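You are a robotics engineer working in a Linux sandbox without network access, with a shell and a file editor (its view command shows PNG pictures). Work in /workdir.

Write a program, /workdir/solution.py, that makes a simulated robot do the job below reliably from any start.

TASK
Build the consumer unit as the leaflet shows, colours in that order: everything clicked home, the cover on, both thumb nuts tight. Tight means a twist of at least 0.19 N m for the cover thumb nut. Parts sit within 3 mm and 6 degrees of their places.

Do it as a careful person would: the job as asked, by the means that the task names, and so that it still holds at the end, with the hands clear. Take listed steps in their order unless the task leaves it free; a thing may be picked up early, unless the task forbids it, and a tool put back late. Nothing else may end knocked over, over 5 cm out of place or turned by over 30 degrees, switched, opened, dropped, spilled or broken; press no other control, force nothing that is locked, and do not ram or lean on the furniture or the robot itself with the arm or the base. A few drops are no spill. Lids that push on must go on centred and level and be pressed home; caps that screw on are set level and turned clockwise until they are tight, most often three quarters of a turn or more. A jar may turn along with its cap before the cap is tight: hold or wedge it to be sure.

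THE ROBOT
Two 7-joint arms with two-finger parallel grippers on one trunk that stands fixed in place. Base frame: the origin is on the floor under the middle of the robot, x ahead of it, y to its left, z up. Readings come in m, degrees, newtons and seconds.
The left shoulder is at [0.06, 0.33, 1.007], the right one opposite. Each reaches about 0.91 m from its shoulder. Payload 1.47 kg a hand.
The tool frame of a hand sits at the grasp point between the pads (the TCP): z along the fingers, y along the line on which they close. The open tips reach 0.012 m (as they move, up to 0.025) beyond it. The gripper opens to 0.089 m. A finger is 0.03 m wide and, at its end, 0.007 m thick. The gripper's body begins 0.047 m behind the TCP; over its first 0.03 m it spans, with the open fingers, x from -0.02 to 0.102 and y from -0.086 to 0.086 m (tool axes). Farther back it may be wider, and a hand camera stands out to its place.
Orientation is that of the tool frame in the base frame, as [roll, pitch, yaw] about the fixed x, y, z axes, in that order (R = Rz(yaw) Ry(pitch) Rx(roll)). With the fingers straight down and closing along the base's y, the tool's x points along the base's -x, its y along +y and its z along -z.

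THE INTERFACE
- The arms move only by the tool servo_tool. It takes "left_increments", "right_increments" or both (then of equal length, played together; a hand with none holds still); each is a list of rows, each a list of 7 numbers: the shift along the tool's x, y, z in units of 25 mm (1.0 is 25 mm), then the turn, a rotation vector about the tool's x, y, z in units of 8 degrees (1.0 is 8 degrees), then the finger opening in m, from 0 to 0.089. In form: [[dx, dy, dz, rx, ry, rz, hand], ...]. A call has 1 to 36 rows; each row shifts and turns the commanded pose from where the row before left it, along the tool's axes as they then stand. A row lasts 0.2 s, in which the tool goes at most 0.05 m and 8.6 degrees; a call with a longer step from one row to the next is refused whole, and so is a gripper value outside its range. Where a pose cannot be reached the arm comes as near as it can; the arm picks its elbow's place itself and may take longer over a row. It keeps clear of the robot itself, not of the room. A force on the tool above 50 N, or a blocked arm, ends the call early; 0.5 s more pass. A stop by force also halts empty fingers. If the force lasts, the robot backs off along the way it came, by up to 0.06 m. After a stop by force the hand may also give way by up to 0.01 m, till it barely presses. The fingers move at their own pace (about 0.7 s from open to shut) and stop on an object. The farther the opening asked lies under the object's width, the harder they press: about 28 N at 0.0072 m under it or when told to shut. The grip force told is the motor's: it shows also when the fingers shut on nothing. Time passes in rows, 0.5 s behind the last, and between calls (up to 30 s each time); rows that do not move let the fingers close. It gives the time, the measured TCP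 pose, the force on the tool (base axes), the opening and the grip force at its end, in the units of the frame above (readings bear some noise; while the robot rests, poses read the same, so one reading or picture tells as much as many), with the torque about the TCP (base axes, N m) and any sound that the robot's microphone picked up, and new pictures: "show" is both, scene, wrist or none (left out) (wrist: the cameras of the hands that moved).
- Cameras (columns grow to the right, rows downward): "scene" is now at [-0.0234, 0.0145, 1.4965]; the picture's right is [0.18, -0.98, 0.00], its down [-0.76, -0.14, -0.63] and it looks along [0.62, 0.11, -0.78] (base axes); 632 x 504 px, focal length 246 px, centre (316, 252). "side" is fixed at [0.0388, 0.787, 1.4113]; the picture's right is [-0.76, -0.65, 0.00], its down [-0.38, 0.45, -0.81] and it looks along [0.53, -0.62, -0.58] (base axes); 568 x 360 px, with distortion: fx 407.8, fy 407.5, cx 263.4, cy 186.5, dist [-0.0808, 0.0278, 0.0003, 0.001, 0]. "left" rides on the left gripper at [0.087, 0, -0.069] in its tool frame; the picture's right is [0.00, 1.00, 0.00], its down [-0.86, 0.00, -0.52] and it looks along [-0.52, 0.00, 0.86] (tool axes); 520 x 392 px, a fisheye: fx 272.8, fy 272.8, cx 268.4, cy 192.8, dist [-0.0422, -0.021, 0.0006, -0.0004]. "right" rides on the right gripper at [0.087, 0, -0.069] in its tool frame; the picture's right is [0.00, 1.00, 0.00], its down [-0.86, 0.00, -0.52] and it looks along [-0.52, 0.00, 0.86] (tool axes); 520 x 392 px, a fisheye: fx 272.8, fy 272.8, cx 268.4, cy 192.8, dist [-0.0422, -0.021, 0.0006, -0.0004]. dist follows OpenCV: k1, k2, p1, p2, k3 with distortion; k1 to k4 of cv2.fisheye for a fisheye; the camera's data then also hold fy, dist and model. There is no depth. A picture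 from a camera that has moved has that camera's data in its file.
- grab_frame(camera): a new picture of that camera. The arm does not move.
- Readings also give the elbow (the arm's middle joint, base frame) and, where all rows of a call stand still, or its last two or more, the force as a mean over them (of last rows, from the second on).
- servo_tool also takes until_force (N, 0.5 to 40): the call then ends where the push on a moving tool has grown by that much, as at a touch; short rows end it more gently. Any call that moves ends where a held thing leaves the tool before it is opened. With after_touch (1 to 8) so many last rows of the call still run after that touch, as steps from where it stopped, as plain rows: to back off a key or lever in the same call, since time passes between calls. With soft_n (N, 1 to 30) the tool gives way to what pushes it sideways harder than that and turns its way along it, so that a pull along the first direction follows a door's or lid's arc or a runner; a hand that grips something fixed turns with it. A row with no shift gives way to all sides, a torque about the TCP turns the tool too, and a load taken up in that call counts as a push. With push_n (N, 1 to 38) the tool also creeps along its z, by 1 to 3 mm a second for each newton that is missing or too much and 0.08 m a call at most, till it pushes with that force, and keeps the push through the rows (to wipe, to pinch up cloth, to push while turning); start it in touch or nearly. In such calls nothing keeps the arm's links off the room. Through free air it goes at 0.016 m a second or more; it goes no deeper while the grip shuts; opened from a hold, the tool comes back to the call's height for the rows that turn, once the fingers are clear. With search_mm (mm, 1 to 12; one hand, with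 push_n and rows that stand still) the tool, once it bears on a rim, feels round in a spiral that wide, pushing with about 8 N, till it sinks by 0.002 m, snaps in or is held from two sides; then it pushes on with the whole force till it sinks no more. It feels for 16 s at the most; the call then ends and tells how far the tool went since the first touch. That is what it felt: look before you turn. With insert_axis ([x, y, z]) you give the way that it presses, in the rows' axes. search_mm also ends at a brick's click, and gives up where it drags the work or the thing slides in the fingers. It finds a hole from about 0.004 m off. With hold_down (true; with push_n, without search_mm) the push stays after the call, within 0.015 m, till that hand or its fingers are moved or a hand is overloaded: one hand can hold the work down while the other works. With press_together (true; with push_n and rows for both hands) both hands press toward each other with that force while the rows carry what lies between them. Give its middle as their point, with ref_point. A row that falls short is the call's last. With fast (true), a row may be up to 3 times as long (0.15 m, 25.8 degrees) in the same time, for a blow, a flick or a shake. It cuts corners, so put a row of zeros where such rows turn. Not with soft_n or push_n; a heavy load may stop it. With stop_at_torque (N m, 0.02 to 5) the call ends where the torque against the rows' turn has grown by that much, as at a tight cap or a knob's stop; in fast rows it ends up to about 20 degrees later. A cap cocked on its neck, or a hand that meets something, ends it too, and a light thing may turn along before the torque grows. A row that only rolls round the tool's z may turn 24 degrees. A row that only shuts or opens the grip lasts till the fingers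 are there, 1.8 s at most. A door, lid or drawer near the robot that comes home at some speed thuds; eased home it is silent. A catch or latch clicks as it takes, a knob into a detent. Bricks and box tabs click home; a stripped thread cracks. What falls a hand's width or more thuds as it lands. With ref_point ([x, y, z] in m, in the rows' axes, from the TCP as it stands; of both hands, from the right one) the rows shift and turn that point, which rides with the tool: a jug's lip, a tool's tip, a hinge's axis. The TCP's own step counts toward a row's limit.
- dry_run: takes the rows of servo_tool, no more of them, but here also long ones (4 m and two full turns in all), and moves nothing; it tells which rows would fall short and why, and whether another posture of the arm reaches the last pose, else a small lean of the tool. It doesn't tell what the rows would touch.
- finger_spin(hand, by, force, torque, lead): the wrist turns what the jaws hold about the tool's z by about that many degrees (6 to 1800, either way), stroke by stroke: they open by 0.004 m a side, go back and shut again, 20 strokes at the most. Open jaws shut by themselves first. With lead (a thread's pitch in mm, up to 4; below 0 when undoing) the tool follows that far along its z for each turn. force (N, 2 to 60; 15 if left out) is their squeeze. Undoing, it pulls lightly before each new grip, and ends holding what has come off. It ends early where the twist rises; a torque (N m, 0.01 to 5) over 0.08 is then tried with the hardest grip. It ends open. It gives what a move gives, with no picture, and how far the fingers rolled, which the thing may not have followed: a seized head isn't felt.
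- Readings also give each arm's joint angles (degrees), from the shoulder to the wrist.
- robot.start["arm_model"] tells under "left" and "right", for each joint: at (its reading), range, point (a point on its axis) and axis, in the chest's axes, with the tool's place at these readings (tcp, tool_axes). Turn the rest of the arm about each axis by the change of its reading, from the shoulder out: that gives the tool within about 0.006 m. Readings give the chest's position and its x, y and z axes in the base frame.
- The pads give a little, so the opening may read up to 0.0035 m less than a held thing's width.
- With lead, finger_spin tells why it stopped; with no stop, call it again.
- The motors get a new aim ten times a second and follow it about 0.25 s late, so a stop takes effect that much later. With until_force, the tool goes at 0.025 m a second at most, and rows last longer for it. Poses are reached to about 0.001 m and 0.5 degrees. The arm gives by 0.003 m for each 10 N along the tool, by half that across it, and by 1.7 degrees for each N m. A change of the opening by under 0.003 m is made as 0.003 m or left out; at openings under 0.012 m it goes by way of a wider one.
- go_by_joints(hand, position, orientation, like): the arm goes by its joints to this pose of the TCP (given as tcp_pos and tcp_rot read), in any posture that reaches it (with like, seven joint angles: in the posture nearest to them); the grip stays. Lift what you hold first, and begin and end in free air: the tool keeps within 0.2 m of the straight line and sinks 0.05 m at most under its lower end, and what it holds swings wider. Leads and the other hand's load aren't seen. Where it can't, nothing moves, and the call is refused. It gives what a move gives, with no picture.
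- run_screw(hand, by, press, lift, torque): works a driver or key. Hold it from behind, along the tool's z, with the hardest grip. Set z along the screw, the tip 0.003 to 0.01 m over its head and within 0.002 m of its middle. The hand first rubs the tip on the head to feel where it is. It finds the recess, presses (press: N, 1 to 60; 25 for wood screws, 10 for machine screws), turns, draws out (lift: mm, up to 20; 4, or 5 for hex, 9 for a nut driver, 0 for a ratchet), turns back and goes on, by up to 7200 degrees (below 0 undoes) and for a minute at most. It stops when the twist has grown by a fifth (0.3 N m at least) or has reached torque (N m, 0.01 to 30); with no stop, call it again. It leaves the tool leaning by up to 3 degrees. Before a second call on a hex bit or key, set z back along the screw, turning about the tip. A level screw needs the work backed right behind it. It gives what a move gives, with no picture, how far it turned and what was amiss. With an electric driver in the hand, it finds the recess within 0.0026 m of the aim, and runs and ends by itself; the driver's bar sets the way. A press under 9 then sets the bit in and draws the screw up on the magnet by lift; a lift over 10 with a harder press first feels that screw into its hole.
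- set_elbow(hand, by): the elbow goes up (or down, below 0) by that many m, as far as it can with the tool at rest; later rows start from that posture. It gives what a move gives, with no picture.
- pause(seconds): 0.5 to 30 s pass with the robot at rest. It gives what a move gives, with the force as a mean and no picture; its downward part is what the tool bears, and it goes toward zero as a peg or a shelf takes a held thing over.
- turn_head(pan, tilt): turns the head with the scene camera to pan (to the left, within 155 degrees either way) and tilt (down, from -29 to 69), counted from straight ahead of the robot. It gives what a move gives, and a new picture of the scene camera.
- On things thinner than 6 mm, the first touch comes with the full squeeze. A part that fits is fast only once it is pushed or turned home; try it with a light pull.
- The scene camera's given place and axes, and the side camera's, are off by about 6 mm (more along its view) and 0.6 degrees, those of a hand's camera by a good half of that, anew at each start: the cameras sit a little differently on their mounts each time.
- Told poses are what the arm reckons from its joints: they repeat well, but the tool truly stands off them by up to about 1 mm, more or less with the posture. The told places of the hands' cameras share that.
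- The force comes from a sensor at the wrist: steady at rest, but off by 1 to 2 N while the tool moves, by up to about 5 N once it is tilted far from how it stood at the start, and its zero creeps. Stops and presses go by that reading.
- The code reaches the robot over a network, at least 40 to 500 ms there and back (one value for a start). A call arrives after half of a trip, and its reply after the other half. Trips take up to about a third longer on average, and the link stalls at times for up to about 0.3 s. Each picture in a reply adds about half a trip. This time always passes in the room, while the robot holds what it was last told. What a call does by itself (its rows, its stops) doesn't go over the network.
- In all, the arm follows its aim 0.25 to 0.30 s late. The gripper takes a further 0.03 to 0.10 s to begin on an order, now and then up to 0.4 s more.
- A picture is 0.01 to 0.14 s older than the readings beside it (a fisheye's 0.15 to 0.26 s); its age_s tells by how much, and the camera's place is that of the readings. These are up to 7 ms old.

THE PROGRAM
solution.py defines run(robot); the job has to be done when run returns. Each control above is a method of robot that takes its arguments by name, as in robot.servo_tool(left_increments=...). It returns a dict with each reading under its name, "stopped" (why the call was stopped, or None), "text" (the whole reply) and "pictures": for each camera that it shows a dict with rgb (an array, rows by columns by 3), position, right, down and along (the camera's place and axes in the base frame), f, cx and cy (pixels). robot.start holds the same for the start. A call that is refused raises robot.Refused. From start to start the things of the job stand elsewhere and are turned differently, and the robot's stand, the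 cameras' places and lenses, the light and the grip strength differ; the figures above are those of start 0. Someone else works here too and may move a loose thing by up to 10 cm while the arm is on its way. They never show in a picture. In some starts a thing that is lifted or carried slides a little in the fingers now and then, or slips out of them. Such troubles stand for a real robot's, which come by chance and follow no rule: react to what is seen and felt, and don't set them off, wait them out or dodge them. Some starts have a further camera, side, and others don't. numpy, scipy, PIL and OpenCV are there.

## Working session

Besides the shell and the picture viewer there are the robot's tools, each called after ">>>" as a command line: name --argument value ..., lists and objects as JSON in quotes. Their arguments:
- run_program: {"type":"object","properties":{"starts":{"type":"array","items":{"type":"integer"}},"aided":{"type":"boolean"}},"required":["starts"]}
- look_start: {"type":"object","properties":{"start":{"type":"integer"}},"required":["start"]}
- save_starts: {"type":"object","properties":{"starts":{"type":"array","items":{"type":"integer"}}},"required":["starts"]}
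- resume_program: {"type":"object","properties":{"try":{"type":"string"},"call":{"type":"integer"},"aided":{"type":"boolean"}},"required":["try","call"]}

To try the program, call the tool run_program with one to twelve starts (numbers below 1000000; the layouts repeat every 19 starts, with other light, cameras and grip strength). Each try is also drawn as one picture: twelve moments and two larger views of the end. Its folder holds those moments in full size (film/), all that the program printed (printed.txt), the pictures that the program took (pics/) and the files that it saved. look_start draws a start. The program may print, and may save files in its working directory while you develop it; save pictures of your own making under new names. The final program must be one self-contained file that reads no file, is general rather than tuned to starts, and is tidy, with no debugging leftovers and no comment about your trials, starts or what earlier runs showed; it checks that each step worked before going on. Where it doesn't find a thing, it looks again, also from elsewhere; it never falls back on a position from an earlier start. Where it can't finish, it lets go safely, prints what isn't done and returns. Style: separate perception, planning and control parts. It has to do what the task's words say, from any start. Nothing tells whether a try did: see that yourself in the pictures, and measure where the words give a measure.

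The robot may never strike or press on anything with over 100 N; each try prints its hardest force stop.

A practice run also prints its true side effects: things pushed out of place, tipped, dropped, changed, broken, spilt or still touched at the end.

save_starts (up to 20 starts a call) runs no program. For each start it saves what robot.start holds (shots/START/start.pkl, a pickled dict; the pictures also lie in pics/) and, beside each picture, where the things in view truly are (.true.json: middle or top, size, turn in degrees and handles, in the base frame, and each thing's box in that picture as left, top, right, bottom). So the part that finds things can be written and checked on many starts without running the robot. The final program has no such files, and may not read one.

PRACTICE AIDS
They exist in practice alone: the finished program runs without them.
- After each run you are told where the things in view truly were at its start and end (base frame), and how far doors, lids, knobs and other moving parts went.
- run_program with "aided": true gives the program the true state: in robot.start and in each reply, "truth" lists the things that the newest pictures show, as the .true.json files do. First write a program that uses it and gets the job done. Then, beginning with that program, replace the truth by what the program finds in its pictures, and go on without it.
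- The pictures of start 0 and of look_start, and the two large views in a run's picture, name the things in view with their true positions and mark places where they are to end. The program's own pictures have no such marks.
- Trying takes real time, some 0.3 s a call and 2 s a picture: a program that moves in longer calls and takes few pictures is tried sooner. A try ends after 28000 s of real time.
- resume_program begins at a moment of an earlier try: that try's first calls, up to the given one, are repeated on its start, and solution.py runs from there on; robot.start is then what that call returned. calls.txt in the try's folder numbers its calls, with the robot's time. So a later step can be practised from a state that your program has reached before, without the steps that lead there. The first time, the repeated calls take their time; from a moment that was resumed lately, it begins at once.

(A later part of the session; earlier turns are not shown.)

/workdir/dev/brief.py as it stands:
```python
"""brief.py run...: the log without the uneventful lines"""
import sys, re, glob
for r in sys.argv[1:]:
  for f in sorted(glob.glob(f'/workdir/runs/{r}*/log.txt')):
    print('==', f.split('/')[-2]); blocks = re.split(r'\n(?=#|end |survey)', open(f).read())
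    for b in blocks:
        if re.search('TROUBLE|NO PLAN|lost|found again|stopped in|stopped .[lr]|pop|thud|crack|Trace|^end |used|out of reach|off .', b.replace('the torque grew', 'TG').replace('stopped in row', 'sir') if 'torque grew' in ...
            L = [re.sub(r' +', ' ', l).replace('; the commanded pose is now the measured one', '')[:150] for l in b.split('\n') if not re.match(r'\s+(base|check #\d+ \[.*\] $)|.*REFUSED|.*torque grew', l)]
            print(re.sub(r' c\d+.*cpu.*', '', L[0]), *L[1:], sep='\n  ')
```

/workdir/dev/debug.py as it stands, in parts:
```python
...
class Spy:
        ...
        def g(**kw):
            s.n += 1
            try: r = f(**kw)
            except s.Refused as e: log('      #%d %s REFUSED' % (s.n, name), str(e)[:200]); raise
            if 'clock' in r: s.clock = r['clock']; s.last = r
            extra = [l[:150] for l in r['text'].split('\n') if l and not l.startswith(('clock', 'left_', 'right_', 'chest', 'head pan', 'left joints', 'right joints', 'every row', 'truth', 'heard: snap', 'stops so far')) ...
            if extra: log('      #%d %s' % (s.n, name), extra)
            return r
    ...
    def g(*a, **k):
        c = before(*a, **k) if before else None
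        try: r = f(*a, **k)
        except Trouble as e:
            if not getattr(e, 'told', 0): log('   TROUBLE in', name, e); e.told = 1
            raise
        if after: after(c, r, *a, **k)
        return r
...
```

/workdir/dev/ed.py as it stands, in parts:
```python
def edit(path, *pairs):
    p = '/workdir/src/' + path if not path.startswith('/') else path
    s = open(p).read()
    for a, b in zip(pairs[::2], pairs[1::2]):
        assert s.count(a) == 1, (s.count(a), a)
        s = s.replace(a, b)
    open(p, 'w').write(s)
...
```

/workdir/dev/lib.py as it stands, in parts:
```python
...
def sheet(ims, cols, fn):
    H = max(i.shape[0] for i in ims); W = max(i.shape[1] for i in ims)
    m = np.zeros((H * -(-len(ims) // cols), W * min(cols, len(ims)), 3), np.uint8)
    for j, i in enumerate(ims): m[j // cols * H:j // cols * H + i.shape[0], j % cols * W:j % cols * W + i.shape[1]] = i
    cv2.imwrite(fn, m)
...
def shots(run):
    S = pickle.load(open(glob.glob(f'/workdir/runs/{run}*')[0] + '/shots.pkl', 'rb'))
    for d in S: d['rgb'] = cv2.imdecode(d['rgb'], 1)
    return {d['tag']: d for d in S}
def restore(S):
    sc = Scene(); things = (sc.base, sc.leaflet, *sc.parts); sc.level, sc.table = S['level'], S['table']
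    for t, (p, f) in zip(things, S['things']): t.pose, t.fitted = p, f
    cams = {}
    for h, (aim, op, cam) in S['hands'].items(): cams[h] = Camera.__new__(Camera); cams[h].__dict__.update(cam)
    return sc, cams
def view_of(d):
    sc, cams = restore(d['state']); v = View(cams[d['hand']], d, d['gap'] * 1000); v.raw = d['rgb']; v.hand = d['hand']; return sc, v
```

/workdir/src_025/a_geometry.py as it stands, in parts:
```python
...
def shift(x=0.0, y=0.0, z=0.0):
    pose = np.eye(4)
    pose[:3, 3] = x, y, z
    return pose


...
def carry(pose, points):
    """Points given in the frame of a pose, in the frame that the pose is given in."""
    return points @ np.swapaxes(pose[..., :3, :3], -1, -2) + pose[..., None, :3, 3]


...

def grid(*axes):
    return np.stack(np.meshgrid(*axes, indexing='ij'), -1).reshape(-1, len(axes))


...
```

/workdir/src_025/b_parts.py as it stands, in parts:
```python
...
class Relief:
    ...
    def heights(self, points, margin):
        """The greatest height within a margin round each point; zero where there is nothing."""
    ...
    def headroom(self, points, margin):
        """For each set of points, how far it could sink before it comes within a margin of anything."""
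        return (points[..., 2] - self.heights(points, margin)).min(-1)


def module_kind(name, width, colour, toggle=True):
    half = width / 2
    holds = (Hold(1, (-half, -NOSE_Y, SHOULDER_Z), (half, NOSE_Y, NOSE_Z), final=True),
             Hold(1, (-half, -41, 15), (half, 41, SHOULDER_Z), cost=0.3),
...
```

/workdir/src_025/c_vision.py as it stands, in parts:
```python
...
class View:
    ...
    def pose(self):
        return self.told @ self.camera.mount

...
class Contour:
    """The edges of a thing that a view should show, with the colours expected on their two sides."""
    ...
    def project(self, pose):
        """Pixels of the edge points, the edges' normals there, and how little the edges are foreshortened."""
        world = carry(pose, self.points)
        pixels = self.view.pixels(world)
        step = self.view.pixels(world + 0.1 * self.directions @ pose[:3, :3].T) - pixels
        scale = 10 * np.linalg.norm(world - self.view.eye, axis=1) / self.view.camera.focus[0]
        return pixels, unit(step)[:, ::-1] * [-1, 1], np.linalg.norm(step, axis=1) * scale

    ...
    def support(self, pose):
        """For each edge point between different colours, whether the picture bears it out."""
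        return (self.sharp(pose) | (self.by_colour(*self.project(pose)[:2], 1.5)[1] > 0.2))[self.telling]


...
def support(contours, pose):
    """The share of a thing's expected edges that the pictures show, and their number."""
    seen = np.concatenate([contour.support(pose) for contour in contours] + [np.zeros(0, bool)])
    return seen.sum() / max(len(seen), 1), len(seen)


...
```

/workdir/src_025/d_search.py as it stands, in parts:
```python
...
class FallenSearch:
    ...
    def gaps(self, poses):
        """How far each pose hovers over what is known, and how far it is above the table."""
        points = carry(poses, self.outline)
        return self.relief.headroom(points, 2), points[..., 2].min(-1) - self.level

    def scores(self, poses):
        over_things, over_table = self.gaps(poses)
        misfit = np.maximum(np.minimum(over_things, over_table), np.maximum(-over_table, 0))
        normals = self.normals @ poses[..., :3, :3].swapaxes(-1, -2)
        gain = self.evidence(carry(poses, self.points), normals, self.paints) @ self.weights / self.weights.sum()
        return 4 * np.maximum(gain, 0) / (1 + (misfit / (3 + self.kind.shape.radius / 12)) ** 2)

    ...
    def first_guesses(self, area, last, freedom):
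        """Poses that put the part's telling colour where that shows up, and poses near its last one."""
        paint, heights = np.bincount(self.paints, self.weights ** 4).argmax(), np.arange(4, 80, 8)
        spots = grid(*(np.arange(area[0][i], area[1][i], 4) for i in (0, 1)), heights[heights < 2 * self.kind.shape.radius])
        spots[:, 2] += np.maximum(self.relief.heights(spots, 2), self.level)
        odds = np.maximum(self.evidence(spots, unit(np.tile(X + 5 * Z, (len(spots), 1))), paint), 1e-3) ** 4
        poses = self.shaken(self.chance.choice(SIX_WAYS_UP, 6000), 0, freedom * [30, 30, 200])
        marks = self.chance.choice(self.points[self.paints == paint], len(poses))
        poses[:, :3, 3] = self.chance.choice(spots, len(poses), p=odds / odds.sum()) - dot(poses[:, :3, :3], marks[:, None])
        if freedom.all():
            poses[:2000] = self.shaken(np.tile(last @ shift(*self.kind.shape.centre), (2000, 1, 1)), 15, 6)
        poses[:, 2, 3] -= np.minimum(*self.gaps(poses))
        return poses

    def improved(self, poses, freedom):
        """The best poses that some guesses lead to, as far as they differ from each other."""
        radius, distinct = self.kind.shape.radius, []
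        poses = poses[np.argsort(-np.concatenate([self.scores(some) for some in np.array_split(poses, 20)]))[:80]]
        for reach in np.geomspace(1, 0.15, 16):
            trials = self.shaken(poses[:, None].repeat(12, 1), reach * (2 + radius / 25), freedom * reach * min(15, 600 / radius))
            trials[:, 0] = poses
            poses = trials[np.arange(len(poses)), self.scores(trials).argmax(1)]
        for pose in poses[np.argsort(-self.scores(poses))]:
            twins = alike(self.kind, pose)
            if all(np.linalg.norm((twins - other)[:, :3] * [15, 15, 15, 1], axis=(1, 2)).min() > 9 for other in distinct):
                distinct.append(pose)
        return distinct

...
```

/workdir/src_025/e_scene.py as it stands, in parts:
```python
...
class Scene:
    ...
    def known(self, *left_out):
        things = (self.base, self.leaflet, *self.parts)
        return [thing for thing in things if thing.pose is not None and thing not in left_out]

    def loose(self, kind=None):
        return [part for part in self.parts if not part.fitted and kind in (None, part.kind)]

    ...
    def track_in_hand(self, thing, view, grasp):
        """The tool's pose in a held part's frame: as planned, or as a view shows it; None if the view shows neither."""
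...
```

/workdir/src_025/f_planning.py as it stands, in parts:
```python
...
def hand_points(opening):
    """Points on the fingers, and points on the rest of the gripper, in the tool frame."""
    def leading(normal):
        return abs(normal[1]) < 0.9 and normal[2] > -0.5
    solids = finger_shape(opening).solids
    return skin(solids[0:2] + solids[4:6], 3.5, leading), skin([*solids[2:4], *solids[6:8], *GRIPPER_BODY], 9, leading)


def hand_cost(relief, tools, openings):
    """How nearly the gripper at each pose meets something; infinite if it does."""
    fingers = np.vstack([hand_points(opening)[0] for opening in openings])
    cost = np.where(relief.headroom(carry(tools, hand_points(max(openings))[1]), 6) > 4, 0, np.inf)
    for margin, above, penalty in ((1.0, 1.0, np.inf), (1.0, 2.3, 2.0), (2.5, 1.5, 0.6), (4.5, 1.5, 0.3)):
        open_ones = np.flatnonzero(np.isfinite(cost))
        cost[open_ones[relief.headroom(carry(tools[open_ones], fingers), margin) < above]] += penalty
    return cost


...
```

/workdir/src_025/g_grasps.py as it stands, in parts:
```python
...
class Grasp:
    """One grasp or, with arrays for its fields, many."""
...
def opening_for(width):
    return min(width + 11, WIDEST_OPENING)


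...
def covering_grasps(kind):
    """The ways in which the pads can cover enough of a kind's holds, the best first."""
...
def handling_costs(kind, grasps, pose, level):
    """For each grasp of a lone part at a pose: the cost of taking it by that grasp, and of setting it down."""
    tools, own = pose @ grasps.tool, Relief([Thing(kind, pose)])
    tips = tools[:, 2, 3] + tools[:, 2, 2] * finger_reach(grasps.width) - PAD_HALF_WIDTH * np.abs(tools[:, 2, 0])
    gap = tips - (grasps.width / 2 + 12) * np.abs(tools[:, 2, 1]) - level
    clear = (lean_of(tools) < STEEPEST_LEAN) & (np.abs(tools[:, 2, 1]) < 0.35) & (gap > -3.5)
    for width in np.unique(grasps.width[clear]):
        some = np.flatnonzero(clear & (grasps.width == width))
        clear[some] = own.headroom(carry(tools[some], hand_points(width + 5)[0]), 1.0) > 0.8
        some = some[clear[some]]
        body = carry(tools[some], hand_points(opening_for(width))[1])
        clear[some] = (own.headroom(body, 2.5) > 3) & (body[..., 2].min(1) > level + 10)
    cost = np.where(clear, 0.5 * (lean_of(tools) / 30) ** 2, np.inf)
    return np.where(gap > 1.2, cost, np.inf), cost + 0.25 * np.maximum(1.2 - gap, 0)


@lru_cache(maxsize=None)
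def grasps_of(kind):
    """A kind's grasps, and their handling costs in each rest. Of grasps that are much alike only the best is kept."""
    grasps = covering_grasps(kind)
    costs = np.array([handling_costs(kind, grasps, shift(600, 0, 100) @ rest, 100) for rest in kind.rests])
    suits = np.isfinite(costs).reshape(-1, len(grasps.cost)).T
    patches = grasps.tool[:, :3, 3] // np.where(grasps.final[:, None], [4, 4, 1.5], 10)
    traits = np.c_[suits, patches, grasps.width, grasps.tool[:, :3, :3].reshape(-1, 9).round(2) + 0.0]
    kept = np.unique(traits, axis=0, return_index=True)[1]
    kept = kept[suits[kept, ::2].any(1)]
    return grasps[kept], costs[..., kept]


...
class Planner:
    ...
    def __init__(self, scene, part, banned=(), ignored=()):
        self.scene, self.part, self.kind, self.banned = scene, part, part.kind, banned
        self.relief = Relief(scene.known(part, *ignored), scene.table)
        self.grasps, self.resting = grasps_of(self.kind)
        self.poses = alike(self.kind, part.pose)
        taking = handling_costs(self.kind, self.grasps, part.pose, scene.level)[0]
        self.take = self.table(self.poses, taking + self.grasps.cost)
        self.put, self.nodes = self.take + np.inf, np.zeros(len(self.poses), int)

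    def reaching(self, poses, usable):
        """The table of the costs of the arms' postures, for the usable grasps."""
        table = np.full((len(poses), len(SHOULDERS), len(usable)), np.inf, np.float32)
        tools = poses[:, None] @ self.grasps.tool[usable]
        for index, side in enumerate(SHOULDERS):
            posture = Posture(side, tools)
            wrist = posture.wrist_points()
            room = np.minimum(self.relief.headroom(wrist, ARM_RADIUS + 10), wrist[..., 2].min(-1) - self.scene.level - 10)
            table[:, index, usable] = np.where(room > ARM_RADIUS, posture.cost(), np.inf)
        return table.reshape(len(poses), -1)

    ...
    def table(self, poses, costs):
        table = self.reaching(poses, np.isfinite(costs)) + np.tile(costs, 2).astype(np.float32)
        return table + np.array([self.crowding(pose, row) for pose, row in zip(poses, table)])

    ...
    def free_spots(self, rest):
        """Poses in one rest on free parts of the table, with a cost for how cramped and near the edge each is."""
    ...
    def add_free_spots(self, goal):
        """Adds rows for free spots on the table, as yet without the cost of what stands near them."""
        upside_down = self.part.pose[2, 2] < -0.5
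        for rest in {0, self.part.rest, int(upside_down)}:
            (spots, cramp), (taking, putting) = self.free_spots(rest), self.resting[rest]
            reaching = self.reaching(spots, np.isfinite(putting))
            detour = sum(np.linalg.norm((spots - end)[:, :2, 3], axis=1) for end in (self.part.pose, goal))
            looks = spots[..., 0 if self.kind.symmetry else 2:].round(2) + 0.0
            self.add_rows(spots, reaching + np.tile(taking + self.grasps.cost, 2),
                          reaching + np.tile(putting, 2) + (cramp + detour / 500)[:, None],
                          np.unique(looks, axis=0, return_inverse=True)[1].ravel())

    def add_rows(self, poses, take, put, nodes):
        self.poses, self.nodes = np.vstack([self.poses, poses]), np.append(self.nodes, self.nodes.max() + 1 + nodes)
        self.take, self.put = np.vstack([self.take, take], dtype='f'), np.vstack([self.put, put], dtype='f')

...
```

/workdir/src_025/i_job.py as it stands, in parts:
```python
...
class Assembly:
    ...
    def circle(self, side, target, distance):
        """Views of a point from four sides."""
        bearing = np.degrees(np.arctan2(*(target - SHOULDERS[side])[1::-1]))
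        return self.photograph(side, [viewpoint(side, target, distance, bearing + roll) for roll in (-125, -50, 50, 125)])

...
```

View /workdir/runs/025_start47/film.png

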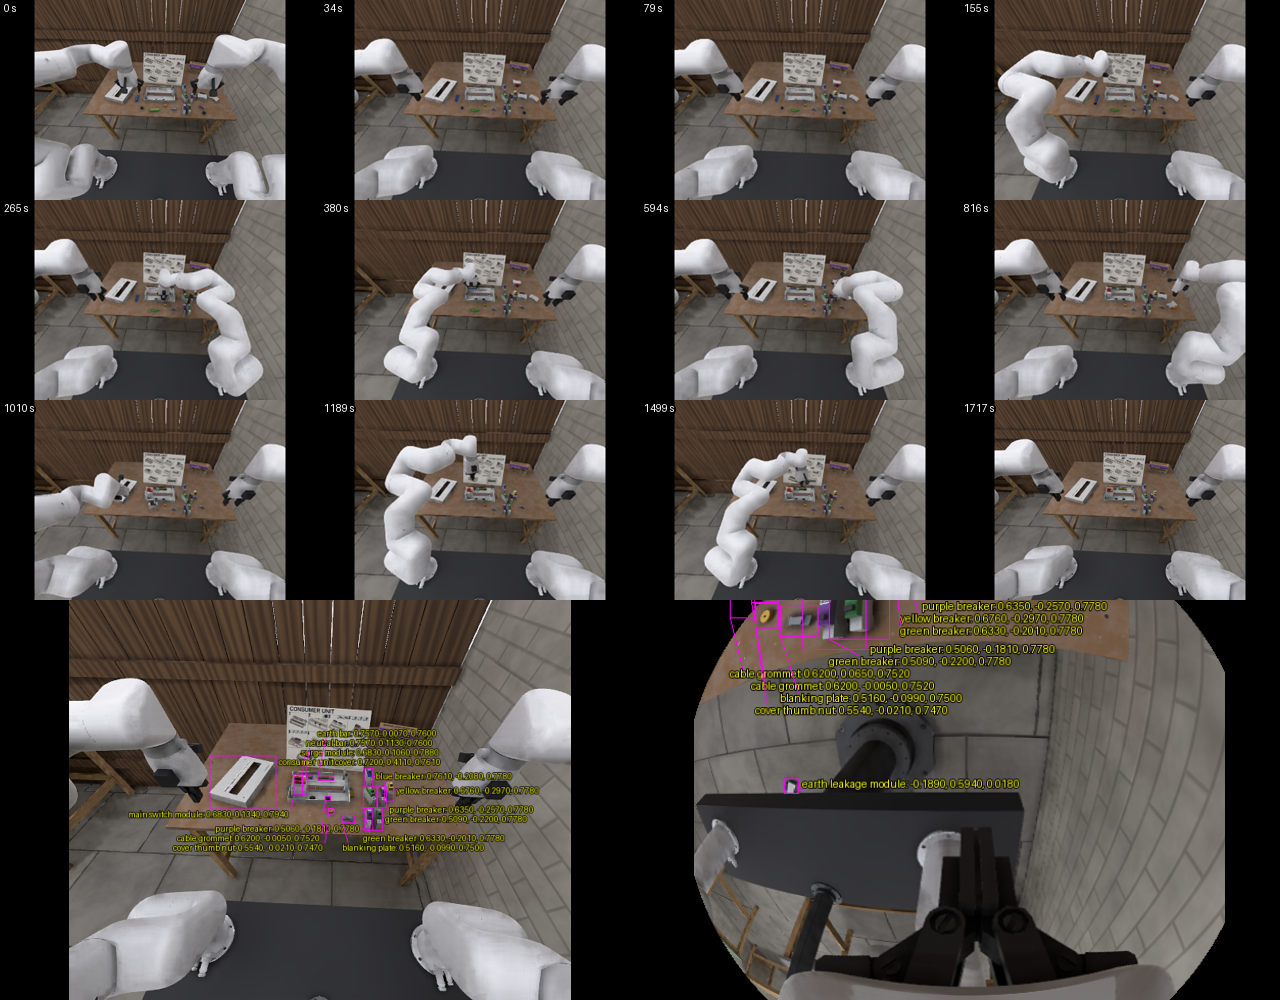

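```bash
cd /workdir && python dev/brief.py 025_start38 025_start39 025_start40 025_start41 025_start42 025_start44 | cut -c1-200 | grep -v '^ *$' > /tmp/b.txt; wc /tmp/b.txt; grep -v 'inhand\|feel 14 True\|feel 39.0 .*CLICK\|FINAL tip' /tmp/b.txt | head -150
```

```text
  305  3554 17800 /tmp/b.txt
== 025_start38
   feel 8 True [ 1.3 -0.3 4.6] gap 14.0
   feel 8 True [0.3 2. 6.6] gap 14.0
   feel 8 True [-2.2 0.8 6.7] gap 14.0
   feel 8 True [-1.6 0. 6.1] gap 14.0
   feel 8 True [-0. -1.2 6.1] gap 14.0
   feel 8 True [ 1.6 -0.4 1.7] gap 14.0
   feel 8 True [0.4 0.5 2.1] gap 79.9
   feel 39.0 True [0.8 1.7 0.1] gap 79.9
   feel 10 True [0.1 0.1 0.5] gap 0.0
#184 t372 main switch r2 [ 887. -253.] right w45 lean 45/45 roll -88/74 -> [540. 90.] tip [15.1 0. 51.7]
   feel 5 stopped 3.8 above
   TROUBLE in pick_up the fingers met something on their way down
   fallen #204 0.41 [ 856.8 -229.8 756.3] [1.0, 0.0, -0.0]
   fallen #212 0.56 [ 856. -229.8 757. ] [1.0, 0.0, -0.0]
   found again #212 main switch [ 886.6 -253.4] -> [ 856. -229.8 757.6] 2 flat [ 0. -1.2 0.4] 90
   picked gap 28.0
   TROUBLE in install the part has turned in the fingers
   fallen #779 0.37 [ 651.9 -349.5 749.5] [0.0, 0.0, 1.0]
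   fallen #787 0.41 [ 651.2 -350. 748.8] [-0.0, 0.0, 1.0]
   found again #787 blanking plate [ 650.4 -350.7] -> [ 651.2 -350. 749.9] 0 flat [-0.2 0. 0.1] 0
   picked gap 28.0
end #825 t1729 cpu 172 loose []
== 025_start39
   feel 8 True [0.5 0.9 2.3] gap 80.1
   feel 39.0 True [ 0.7 2.4 -0.6] gap 80.1
   feel 10 True [ 0.1 0.5 -0. ] gap 0.0
#219 t570 surge module r1 [532. 151.] left w45 lean 45/45 roll -6/-60 -> [540. 195.] tip [-4.1 0. 54.2]
   swing #232 off [ 29. 3. -1. 138. -76. 38. -58.] [ 16. 4. 12. 138. -77. 39. -58.] [0.7 0.3]
   #333 servo_tool ['heard: pop']
   TROUBLE in install the part has turned in the fingers
   fallen #593 0.80 [ 559.7 -104.2 746.1] [-0.0, 0.0, 1.0]
   fallen #604 0.48 [ 559.9 -104.6 746.6] [-0.01, -0.01, 1.0]
   found again #604 thumb nut [ 560.3 -105.3] -> [ 559.9 -104.6 746.9] 0 flat [ 63.1 259.6 69.1] 0
   picked gap 24.9
   TROUBLE in install the part has turned in the fingers
   fallen #627 0.78 [ 560. -104.5 745.7] [-0.0, -0.0, 1.0]
   fallen #638 0.48 [ 559.7 -104.7 746.5] [-0.03, 0.01, 1.0]
   found again #638 thumb nut [ 560. -104.6] -> [ 559.7 -104.7 746.5] 0 [0.02, -0.02, 1.0] [ 63.3 259.7 69.5] 0
   feel 6 True [-0.4 -0.7 5.1] CLICK gap 23.1
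   tighten True stroke 25 angle -5 gap 23.1 0.14 0.18 0.30 0.29
   force/gap 6/1 5/1 5/1 5/1 4/1 6/1 5/1 5/1 4/1 4/1 5/1 5/1 5/1 5/1 6/1 6/1 5/1 6/1 4/1 5/1 5/1 5/1 5/1 5/1 3/1 t1886
   picked gap 27.9
   TROUBLE in install the part has turned in the fingers
   fallen #778 0.39 [ 490.4 -354.4 749.7] [0.0, -0.0, 1.0]
   fallen #786 0.52 [ 490. -354.3 749.2] [0.0, -0.0, 1.0]
   found again #786 blanking plate [ 490.1 -354.5] -> [ 490. -354.3 749.9] 0 flat [252. -77.7 0.1] 0
end #823 t2046 cpu 172 loose []
== 025_start40
   feel 8 True [0.4 0.4 1.7] gap 79.9
   feel 39.0 True [ 0.3 2. -1. ] gap 79.9
   feel 10 True [-0.3 -0.4 -0.7] gap 0.0
   feel 8 True [ 0.6 -0.1 1. ] gap 79.9
   feel 39.0 True [ 0.7 1.7 -0.5] gap 79.9
   feel 10 True [0.9 0.3 0.1] gap 0.0
   feel 6 True [ 0.3 0.1 17.8] CLICK gap 27.7
   feel 6 True [-0.2 1.4 17.8] CLICK gap 27.7
   feel 6 True [-1. 0.4 17.5] CLICK gap 27.7
   feel 6 True [ 0.1 -1. 1.3] CLICK gap 27.7
   picked gap 28.1
   picked gap 28.1
   feel 39.0 True [-1.5 -1.3 2.2] gap 28.4
   feel 10 True [-0.7 1.3 1.1] gap 0.0
end #761 t1833 cpu 150 loose []
== 025_start41
#281 t645 blue breaker r0 [ 806. -170.] right w18 lean 20/20 roll -34/76 -> [540. -90.] tip [-0. 5.6 33.3]
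   check #286 [ 0.6 -0.2 0. 0. 0. 0.5] ['green breaker']
   fallen #294 0.27 [ 706.3 -125.7 778.2] [0.0, -0.0, 1.0]
   fallen #302 0.35 [ 705.8 -126. 778.2] [0.0, -0.0, 1.0]
   found again #302 green breaker [ 706.3 -125.7] -> [ 705.8 -126. 778.5] 0 flat [ 0.2 -0. -0.5] 0
   #324 go_by_joints ['stopped (left hand): the held thing left the tool']
   TROUBLE in swing stopped (left hand): the held thing left the tool
   fallen #336 0.26 [ 542.5 -101.8 777.5] [0.0, -0.0, 1.0]
   fallen #344 0.29 [ 542.2 -102.4 778. ] [0.0, -0.0, 1.0]
   found again #344 blue breaker [539.9 -89.9] -> [ 542.2 -102.4 778.5] 0 flat [-0.2 -0.6 -0.5] 0
   picked gap 24.8
   #610 servo_tool ['stopped in row 7 (right hand): the held thing left the tool']
   TROUBLE in install stopped in row 7 (right hand): the held thing left the tool
   fallen #621 0.56 [463.5 196. 746.7] [-0.0, 0.0, -1.0]
   fallen #629 0.48 [463.2 195.9 746.7] [0.0, 0.0, -1.0]
   found again #629 thumb nut [478.3 148.7] -> [463.2 195.9 746.9] 2 flat [159.8 9.1 69.1] 0
   picked gap 23.1
   feel 6 True [ 0.5 -0.3 7.8] CLICK gap 23.1
   feel 6 True [0.7 0.6 9.1] CLICK gap 23.1
   feel 6 True [-0.4 -0.1 8.9] CLICK gap 23.1
   feel 6 True [ 0.9 -1. 5.2] CLICK gap 23.1
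   tighten False stroke 24 angle -46 gap 23.1 0.13
   tighten True stroke 25 angle 20 gap 23.1 0.21 0.27 0.17 0.21 0.29 0.41
   force/gap 7/1 5/1 4/1 5/1 4/1 5/1 4/1 4/1 5/1 3/1 4/1 3/1 3/1 5/1 4/1 5/1 4/1 4/1 3/1 5/1 4/1 5/1 4/1 0/1 2/1 t1778
   picked gap 27.9
end #837 t1854 cpu 194 loose []
== 025_start42
   check #111 lost ['neutral bar']
   fallen #121 0.00 [496.3 -32.4 778.2] [1.0, 0.0, -0.0]
   fallen #131 0.00 [509.7 28.5 786. ] [1.0, 0.0, -0.0]
   fallen #147 0.00 [513.3 38.8 780. ] [1.0, 0.0, 0.0]
   fallen #158 0.02 [500.5 -2. 752.7] [0.0, 0.0, 1.0]
   fallen #180 0.01 [502.6 0.7 754.5] [0.0, 0.0, 1.0]
   fallen #191 0.06 [500.7 -1.5 753. ] [-0.0, -0.0, 1.0]
   found again #191 neutral bar [484.8 -62.3] -> [499.9 -1.3 752.6] 0 flat [ 0.1 0.3 -0.6] 0
   feel 6 True [ 0.4 -0.1 -0.2] CLICK gap 27.5
   picked gap 28.2
   TROUBLE in install the part has turned in the fingers
   fallen #748 0.31 [ 486.6 -396.7 749.9] [-0.0, -0.0, 1.0]
   fallen #756 0.38 [ 486.3 -396.7 749.3] [0.0, -0.0, 1.0]
   found again #756 blanking plate [ 487.7 -396.8] -> [ 486.3 -396.7 749.9] 0 flat [-0.3 -0.3 0.1] 0
end #790 t1835 cpu 217 loose []
== 025_start44
   feel 5 stopped 11.7 above
   TROUBLE in pick_up the fingers met something on their way down
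   fallen #60 0.24 [561.2 -48.5 753.6] [-1.0, 0.0, 0.0]
   fallen #69 0.52 [561.7 -49.4 750.2] [0.0, 0.0, 1.0]
   found again #69 cable grommet [558.9 -19.2] -> [561.7 -49.4 751. ] 0 flat [ 0.3 -0.6 0. ] 0
   feel 8 True [0.3 0.3 2.1] gap 79.9
   feel 39.0 True [ 0.9 1.7 -0.6] gap 79.9
   feel 10 True [0.3 0.1 0.2] gap 0.0
   TROUBLE in click_home the part does not go into its seat
   feel 5 False [140. -28.7 -8.9] gap 44.8
   feel 3 True [140.6 -28. -11.1] gap 44.8
   fallen #513 0.31 [655.3 -80.6 779.2] [0.0, -0.0, 1.0]
   fallen #521 0.32 [655.1 -80.9 778.2] [0.0, -0.0, 1.0]
   found again #521 green breaker [654.9 -77.5] -> [655.1 -80.9 778.5] 0 flat [-0.1 -0.1 -0.5] 0
   picked gap 28.1
end #837 t1828 cpu 164 loose []
```

```bash
cd /workdir && python - <<'E'
import sys; sys.path.insert(0,'dev')
from ed import *
edit('a_geometry.py', '''def grid(*axes):''', '''def in_batches(function, items, size):
    """A function of a long array, worked out piece by piece to spare memory."""
    return np.concatenate([function(items[first:first + size]) for first in range(0, max(len(items), 1), size)])


def grid(*axes):''')
edit('b_parts.py', '''        return (points[..., 2] - self.heights(points, margin)).min(-1)
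''', '''        return (points[..., 2] - self.heights(points, margin)).min(-1)

    def headroom_at(self, poses, points, margin):
        """The headroom of some points that are carried to each of some poses."""
        return in_batches(lambda some: self.headroom(carry(some, points), margin), poses, 100)
''')
edit('f_planning.py', "relief.headroom(carry(tools, hand_points(max(openings))[1]), 6)", "relief.headroom_at(tools, hand_points(max(openings))[1], 6)",
 "relief.headroom(carry(tools[open_ones], fingers), margin)", "relief.headroom_at(tools[open_ones], fingers, margin)")
edit('g_grasps.py', '''        clear[some] = own.headroom(carry(tools[some], hand_points(width + 5)[0]), 1.0) > 0.8
        some = some[clear[some]]
        body = carry(tools[some], hand_points(opening_for(width))[1])
        clear[some] = (own.headroom(body, 2.5) > 3) & (body[..., 2].min(1) > level + 10)
''', '''        clear[some] = own.headroom_at(tools[some], hand_points(width + 5)[0], 1.0) > 0.8
        some, body = some[clear[some]], hand_points(opening_for(width))[1]
        lowest = in_batches(lambda batch: carry(batch, body)[..., 2].min(1), tools[some], 100)
        clear[some] = (own.headroom_at(tools[some], body, 2.5) > 3) & (lowest > level + 10)
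''', '''def grasps_of(kind):
    """A kind's grasps, and their handling costs in each rest. Of grasps that are much alike only the best is kept."""
    grasps = covering_grasps(kind)
    costs = np.array([handling_costs(kind, grasps, shift(600, 0, 100) @ rest, 100) for rest in kind.rests])
''', '''def grasps_of(kind, rests):
    """A kind's grasps for some rests, with their handling costs in each. Of much alike grasps only the best is kept."""
    grasps = covering_grasps(kind)
    costs = np.array([handling_costs(kind, grasps, shift(600, 0, 100) @ kind.rests[rest], 100) for rest in rests])
''', "    return grasps[kept], costs[..., kept]", "    return grasps[kept], costs[..., kept].astype(np.float32)",
'''        self.grasps, self.resting = grasps_of(self.kind)
''', '''        upside_down = part.pose[2, 2] < -0.5
        self.rests = tuple(sorted({0, part.rest, int(upside_down)}))
        self.grasps, self.resting = grasps_of(self.kind, self.rests)
''', '''        upside_down = self.part.pose[2, 2] < -0.5
        for rest in {0, self.part.rest, int(upside_down)}:
            (spots, cramp), (taking, putting) = self.free_spots(rest), self.resting[rest]
            reaching = self.reaching(spots, np.isfinite(putting))
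''', '''        for rest, (taking, putting) in zip(self.rests, self.resting):
            spots, cramp = self.free_spots(rest)
            reaching = in_batches(lambda some: self.reaching(some, np.isfinite(putting)), spots, 20)
''', '''            self.add_rows(spots, reaching + np.tile(taking + self.grasps.cost, 2),
                          reaching + np.tile(putting, 2) + (cramp + detour / 500)[:, None],
''', '''            self.add_rows(spots, reaching + np.tile(np.float32(taking + self.grasps.cost), 2),
                          reaching + np.tile(putting, 2) + np.float32(cramp + detour / 500)[:, None],
''', "        return table.reshape(len(poses), -1)", "        return table.reshape(len(poses), 2 * len(usable))")
edit('d_search.py', "np.concatenate([self.scores(some) for some in np.array_split(poses, 20)])", "in_batches(self.scores, poses, 300)",
 "poses[:, 2, 3] -= np.minimum(*self.gaps(poses))", "poses[:, 2, 3] -= in_batches(lambda some: np.minimum(*self.gaps(some)), poses, 300)")
edit('/workdir/dev/mem.py', "g=grasps_of(kind); rss('  grasps %s %d' % (kind.name, len(g[0].cost)))", "g=grasps_of(kind,tuple(sorted({0,sc.loose(kind)[0].rest}))); print(len(g[0].cost),end=' ')")
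E
export OMP_NUM_THREADS=1 OPENBLAS_NUM_THREADS=1; python dev/mem.py 7; /usr/bin/time -v python dev/see_all.py 3 2>&1 | grep 'Maximum res'
```

```text
import peak 80 now 80 cpu 0
472 cable grommet peak 171 now 84 cpu 2
472 cable grommet peak 171 now 84 cpu 3
2510 neutral bar peak 385 now 90 cpu 8
2510 earth bar peak 398 now 91 cpu 13
3855 main switch peak 453 now 95 cpu 20
3302 surge module peak 453 now 95 cpu 26
3855 earth leakage module peak 473 now 98 cpu 32
2693 purple breaker peak 473 now 98 cpu 33
2693 purple breaker peak 473 now 98 cpu 34
2693 blue breaker peak 473 now 98 cpu 34
2693 yellow breaker peak 473 now 98 cpu 35
2693 green breaker peak 473 now 98 cpu 36
2693 green breaker peak 473 now 98 cpu 37
601 cover peak 473 now 101 cpu 37
514 thumb nut peak 473 now 98 cpu 40
514 thumb nut peak 473 now 98 cpu 42
654 blanking plate peak 473 now 98 cpu 42
654 blanking plate peak 473 now 98 cpu 42
```

```bash
cd /workdir && grep -h -B3 'turned in the fingers' runs/025_start*/log.txt | cut -c1-200; echo; grep -h 'blanking\|thumb nut' -A4 runs/025_start*/log.txt | grep inhand | cut -c1-150; cat dev/show2.py
```

```text
   check #761 [-0.6  1.3  0.   0.   0.  -1. ] 
   picked gap 28.0
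   inhand [-1.2 -0.   0.  -0.1  1.2  0.1] [ 0.5 57. ] NONE true [-0.1 -0.1  0.4] 0
   TROUBLE in install the part has turned in the fingers
--
#566 t1410 thumb nut r0 [ 560. -105.] right w24 lean 20/20 roll -46/-6 FINAL tip [7.7 0.  7.5] c7.9 cpu1.9
   check #572 [ 0.6 -0.4  0.   0.   0.  -0. ] 
   inhand [ 1.  -0.  -0.5  0.  -0.1 -0. ] [ 0.5 62. ] NONE true [-137.8  239.3  -25.8] 0
   TROUBLE in install the part has turned in the fingers
--
   check #607 [ 0.4  0.  -0.  -0.  -0.  -0. ] 
   picked gap 24.9
   inhand [-0.1 -0.   0.5  0.   0.1  0. ] [ 0.5 63. ] NONE true [-138.1  239.   -25.7] 0
   TROUBLE in install the part has turned in the fingers
--
   check #760 [-0.2 -0.1  0.   0.   0.  -0.3] 
   picked gap 27.9
   inhand [-1.  -0.1  0.5 -0.  -0.5  0. ] [ 0.5 73. ] NONE true [  57.4 -376.6 -107.6] 0
   TROUBLE in install the part has turned in the fingers
--
   check #730 [ 0.4 -0.1  0.   0.   0.   0.3] 
   picked gap 28.2
   inhand [-0.9  0.   0.1  0.2  0.7 -0.2] [ 0.5 74. ] NONE true [ 0.3 -1.   0.1] 0
   TROUBLE in install the part has turned in the fingers

   inhand [ 0.2  0.1  0.5  0.   0.4 -0. ] [ 1. 61.]  true [-0.9  0.9  0.8] 0
   inhand [ 0.3  0.  -0.7  0.  -0.3  0. ] [ 1. 58.]  true [-138.9  240.1  -25.7] 0
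   inhand [-1.2 -0.   0.  -0.1  1.2  0.1] [ 0.5 57. ] NONE true [-0.1 -0.1  0.4] 0
   inhand [-0.3 -0.1  0.  -0.1  1.   0.1] [ 0.8 56. ]  true [ -33.2 -394.6 -107. ] 0
   inhand [-0.1 -0.   0.  -0.  -0.8 -0. ] [ 0.9 74. ] used true [-0.2  0.6  0. ] 0
   inhand [-0.2 -0.2  0.1 -0.1 -0.1  0. ] [ 1. 57.]  true [ 1.  -1.6 -0.1] 1
   inhand [ 1.  -0.  -0.5  0.  -0.1 -0. ] [ 0.5 62. ] NONE true [-137.8  239.3  -25.8] 0
   inhand [-0.1 -0.   0.5  0.   0.1  0. ] [ 0.5 63. ] NONE true [-138.1  239.   -25.7] 0
   inhand [ 1.  -0.   0.7  0.  -0.9  0. ] [ 0.9 61. ] used true [-138.2  239.   -25.7] 0
   inhand [-1.  -0.1  0.5 -0.  -0.5  0. ] [ 0.5 73. ] NONE true [  57.4 -376.6 -107.6] 0
   inhand [-1.3 -0.1 -0.5 -0.   0.8  0. ] [ 0.5 75. ]  true [-0.6 -0.8 -1.4] 0
   inhand [ 1.2 -0.1 -0.5 -0.  -5.   0.1] [ 0.8 76. ]  true [ -0.   17.9 -35.7] 0
   inhand [ 0.4 -0.2 -0.5 -0.   0.8 -0. ] [ 1. 61.]  true [156.7 122.8 -94.2] 0
   inhand [ 1.1  0.   0.1  0.  -0.6 -0. ] [ 0.5 60. ]  true [-2.   0.6  0.3] 0
   inhand [ 2.4  0.  -1.4 -0.1 -4.4  0.2] [ 0.8 74. ] used true [-0.5 -0.8 -0.7] 0
   inhand [ 1.3 -0.  -1.  -0.2 -2.4  0.3] [ 0.8 75. ]  true [ -1.4  19.2 -35.3] 0
   inhand [ 0.7 -0.4 -0.8 -0.1  0.8  0. ] [ 1. 63.]  true [-0.2 -0.6 -0.7] 1
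   inhand [-0.1  0.  -0.7  0.  -0.3 -0. ] [ 1. 56.]  true [-137.6  238.6  -25.4] 0
   inhand [ 0.3  0.2 -0.6  0.1 -2.8 -0.2] [ 0.7 75. ]  true [ 102.5 -338.5 -107.7] 0
   inhand [-1.2  0.   0.4 -0.1  1.2  0.1] [ 0.9 58. ] used true [ 0.8  0.4 -0.4] 0
   inhand [-0.  -0.4 -0.3 -0.1  0.4  0. ] [ 1. 59.]  true [-147.6 -202.5  -95. ] 0
   inhand [ 0.4 -0.1 -0.8 -0.   0.2 -0. ] [ 1. 59.]  true [ 0.1  0.1 -0.9] 1
   inhand [-0.9  0.   0.1  0.2  0.7 -0.2] [ 0.5 74. ] NONE true [ 0.3 -1.   0.1] 0
   inhand [-0.4 -0.  -0.8  0.1 -2.9 -0.1] [ 0.8 77. ]  true [-147.9 -291.8 -107.5] 0
   inhand [-1.4 -0.1 -0.6 -0.  -0.9  0.1] [ 0.8 77. ]  true [ 0.2  0.5 -0.2] 0
   inhand [-0.2 -0.1 -0.5 -0.  -0.   0. ] [ 1. 56.]  true [ 0.1  0.1 -0.7] 0
   inhand [ 0.6 -0.1 -1.1 -0.  -0.6  0. ] [ 1. 58.]  true [-137.3  242.3  -25.4] 0
   inhand [ 2.8  0.  -2.8  0.1 -0.3 -0.1] [ 0.8 31. ]  true [ -42.3 -305.1 -107.6] 0
   inhand [-0.7  0.   0.6  0.  -1.8 -0.1] [ 0.9 74. ] used true [ 0.8  0.2 -0.4] 0
"""show2.py run:call ...  crops round the fingertips (env CROP=x0,y0,x1,y1)"""
exec(open('dev/lib.py').read())
ims = []; scale = float(os.environ.get('SC', 2)); cache = {}
x0, y0, x1, y1 = map(int, os.environ.get('CROP', '130,90,400,330').split(','))
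for a in sys.argv[1:]:
    r, n = a.split(':'); S = cache.setdefault(r, None) or shots(r); cache[r] = S; d = S[int(n)]
    if d['state'] and not os.environ.get('RAW'):
        sc, v = view_of(d)
        if d.get('held'): sc.parts[d['held'][0]].pose = v.tool @ invert(d['held'][1])
        im = overlay(v, sc.known(), scale, False)
    else: im = cv2.resize(d['rgb'][:, :, ::-1], None, fx=scale, fy=scale, interpolation=cv2.INTER_CUBIC)
    im = im[int(y0 * scale):int(y1 * scale), int(x0 * scale):int(x1 * scale)].copy()
    cv2.putText(im, a[4:], (5, 20), 0, 0.6, (0, 255, 255), 2); ims.append(im)
sheet(ims, int(os.environ.get('COLS', 3)), 'v/a.png')
```

```bash
cd /workdir && export OMP_NUM_THREADS=1 OPENBLAS_NUM_THREADS=1; python - <<'E'
exec(open('dev/lib.py').read())
for r in ('025_start38','025_start39','025_start42','025_start40','025_start41'):
    print(r,[(n,restore(d['state'])[0].parts[d['held'][0]].kind.name[:5]) for n,d in shots(r).items() if d['held'] and d['held'][0]>=14])
E
```

```text
025_start38 [(526, 'thumb'), (648, 'thumb'), (767, 'blank'), (798, 'blank'), (816, 'blank')]
025_start39 [(458, 'thumb'), (578, 'thumb'), (613, 'thumb'), (647, 'thumb'), (766, 'blank'), (796, 'blank'), (814, 'blank')]
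025_start42 [(498, 'thumb'), (615, 'thumb'), (736, 'blank'), (765, 'blank'), (782, 'blank')]
025_start40 [(452, 'thumb'), (589, 'thumb'), (710, 'blank'), (738, 'blank')]
025_start41 [(492, 'thumb'), (676, 'thumb'), (809, 'blank'), (828, 'blank')]
```

```bash
cd /workdir && export OMP_NUM_THREADS=1 OPENBLAS_NUM_THREADS=1; CROP=190,130,350,290 SC=3 COLS=3 python dev/show2.py 025_start38:767 025_start39:766 025_start42:736 025_start39:578 025_start39:613 025_start40:710
```

```text
(no output)
```

View /workdir/v/a.png

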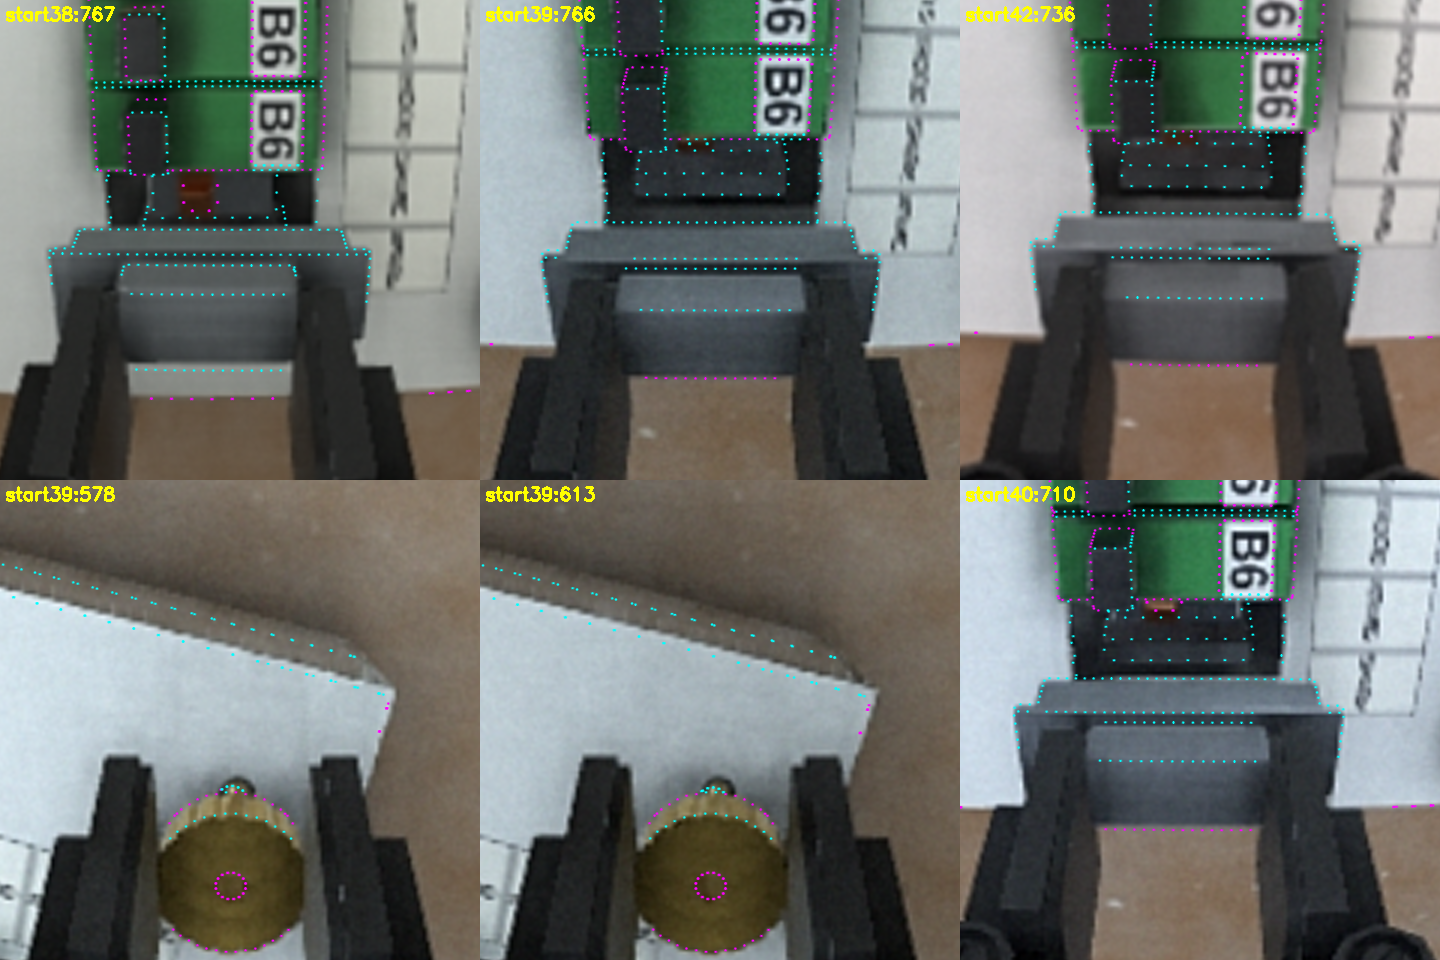

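```bash
cd /workdir && export OMP_NUM_THREADS=1 OPENBLAS_NUM_THREADS=1; RAW=1 CROP=215,170,325,290 SC=2.5 COLS=5 python dev/show2.py 025_start38:526 025_start38:648 025_start39:458 025_start39:578 025_start39:647 025_start42:498 025_start42:615 025_start40:452 025_start40:589 025_start41:676; grep -h 'thumb nut r' runs/025_start3[89]/log.txt runs/025_start4[012]/log.txt | cut -c1-120
```

```text
#515 t1067 thumb nut r0 [458. 389.] left w24 lean 0/0 roll -8/-52 FINAL tip [0.  0.  4.5] c3.8 cpu3.0
#636 t1318 thumb nut r0 [688. -51.] right w24 lean 30/30 roll 69/7 FINAL tip [10.1  0.   9.7] c10.9 cpu1.7
#447 t1116 thumb nut r0 [469.  67.] left w24 lean 0/0 roll 33/-43 FINAL tip [0.  0.  4.5] c3.8 cpu3.4
#566 t1410 thumb nut r0 [ 560. -105.] right w24 lean 20/20 roll -46/-6 FINAL tip [7.7 0.  7.5] c7.9 cpu1.9
#604 t1491 thumb nut r0 [ 560. -105.] right w24 lean 21/20 roll -14/-6 FINAL tip [-7.7  0.   7.5] c7.8 cpu1.9
#638 t1576 thumb nut r0 [ 560. -105.] right w24 lean 19/20 roll 15/-6 FINAL tip [-7.7  0.   7.5] c7.8 cpu3.5
#440 t1081 thumb nut r0 [478. 234.] left w24 lean 0/0 roll 13/-43 FINAL tip [0.  0.  4.5] c3.8 cpu3.0
#562 t1374 thumb nut r0 [781. 281.] left w24 lean 10/10 roll 5/35 -> [540.  90.] tip [3.1 0.  4.1] c13.5 cpu1.9
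#576 t1401 thumb nut r0 [540.  90.] right w24 lean 20/20 roll -63/-6 FINAL tip [7.7 0.  7.5] c7.9 cpu2.0
#481 t1078 thumb nut r0 [525.  77.] left w24 lean 0/0 roll 29/-48 FINAL tip [0.  0.  4.5] c3.8 cpu3.7
#600 t1344 thumb nut r0 [478. 150.] right w24 lean 30/30 roll -72/14 FINAL tip [10.1  0.   9.7] c10.0 cpu2.3
#629 t1400 thumb nut r2 [463. 196.] left w24 lean 60/30 roll -15/-51 -> [535. 308.] tip [ 5.6  0.  -0.7] c28.6 cpu6.4
#643 t1443 thumb nut r1 [535. 308.] left w24 lean 30/60 roll 53/12 -> [540.  90.] tip [ 3.4  0.  14.8] c18.9 cpu3.4
#647 t1453 thumb nut r1 [540. 309.] left w24 lean 30/60 roll 55/12 -> [540.  90.] tip [ 3.4  0.  14.8] c18.9 cpu3.5
#663 t1479 thumb nut r0 [540.  90.] right w24 lean 30/30 roll -80/14 FINAL tip [10.1  0.   9.7] c10.0 cpu1.9
#487 t1145 thumb nut r0 [460.  11.] left w24 lean 0/0 roll 39/-51 FINAL tip [0.  0.  4.5] c3.8 cpu4.0
#603 t1413 thumb nut r0 [426. -97.] right w24 lean 0/0 roll -33/-2 FINAL tip [-4.1  0.   4.5] c4.0 cpu1.5
```

View /workdir/v/a.png

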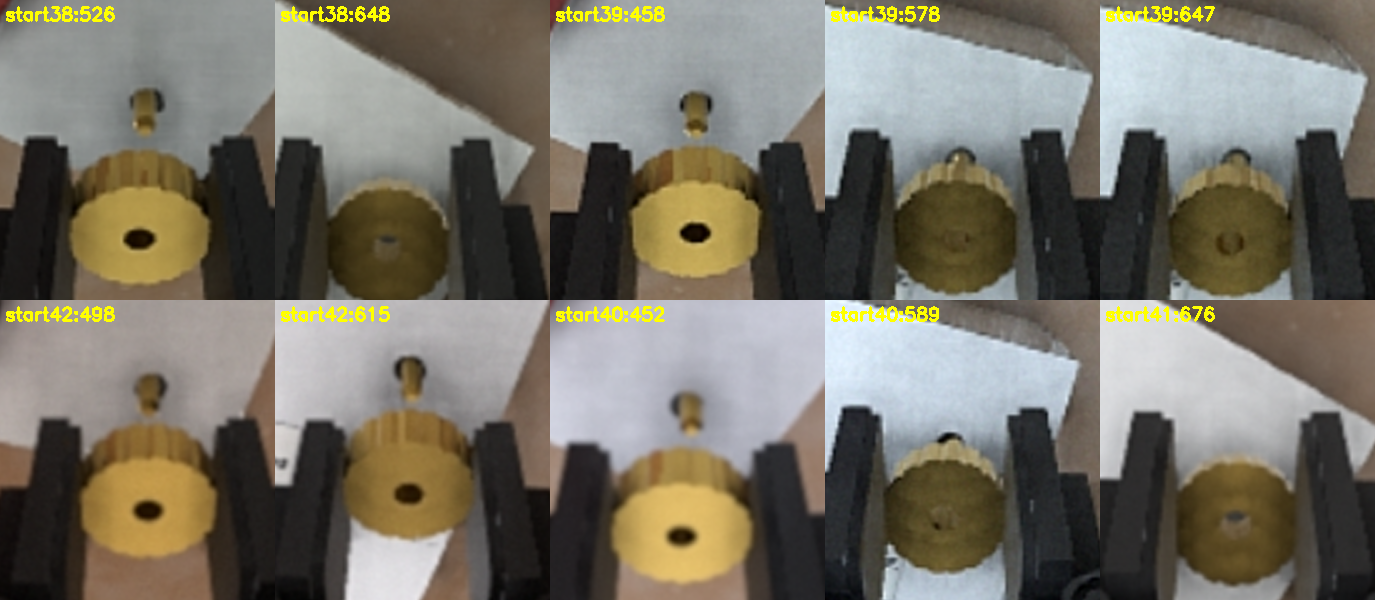

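```bash
cd /workdir && export OMP_NUM_THREADS=1 OPENBLAS_NUM_THREADS=1; cat > dev/show4.py <<'E'
"""show4.py run:call ...  in-hand fit: supported points green, unsupported red"""
exec(open('dev/lib.py').read())
ims = []; scale = float(os.environ.get('SC', 4)); x0, y0, x1, y1 = map(int, os.environ.get('CROP', '200,185,340,275').split(','))
for a in sys.argv[1:]:
    r, n = a.split(':'); d = shots(r)[int(n)]; sc, v = view_of(d); i, g, w = d['held']; t = sc.parts[i]
    res = sc.track_in_hand(t, v, Grasp(g, w, True, 0)); c = Contour(v, t, sc.known(t))
    im = cv2.resize(v.raw[:, :, ::-1], None, fx=scale, fy=scale, interpolation=cv2.INTER_CUBIC)
    px = (c.project(t.pose)[0] + .5) * scale - .5; ok = np.zeros(len(px), int); ok[c.telling] = 1 + c.support(t.pose)
    for u, k in zip(px, ok): cv2.circle(im, tuple(u.round().astype(int)), 2, [(255, 255, 0), (0, 0, 255), (0, 255, 0)][k], -1)
    im = im[int(y0 * scale):int(y1 * scale), int(x0 * scale):int(x1 * scale)].copy(); cv2.putText(im, a[4:] + (' None' if res is None else ''), (5, 20), 0, 0.6, (0, 255, 255), 2); ims.append(im)
sheet(ims, int(os.environ.get('COLS', 3)), 'v/a.png')
E
COLS=3 SC=3.5 python dev/show4.py 025_start38:767 025_start39:766 025_start42:736 025_start40:710 025_start40:738 025_start39:814
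```

```text
(no output)
```

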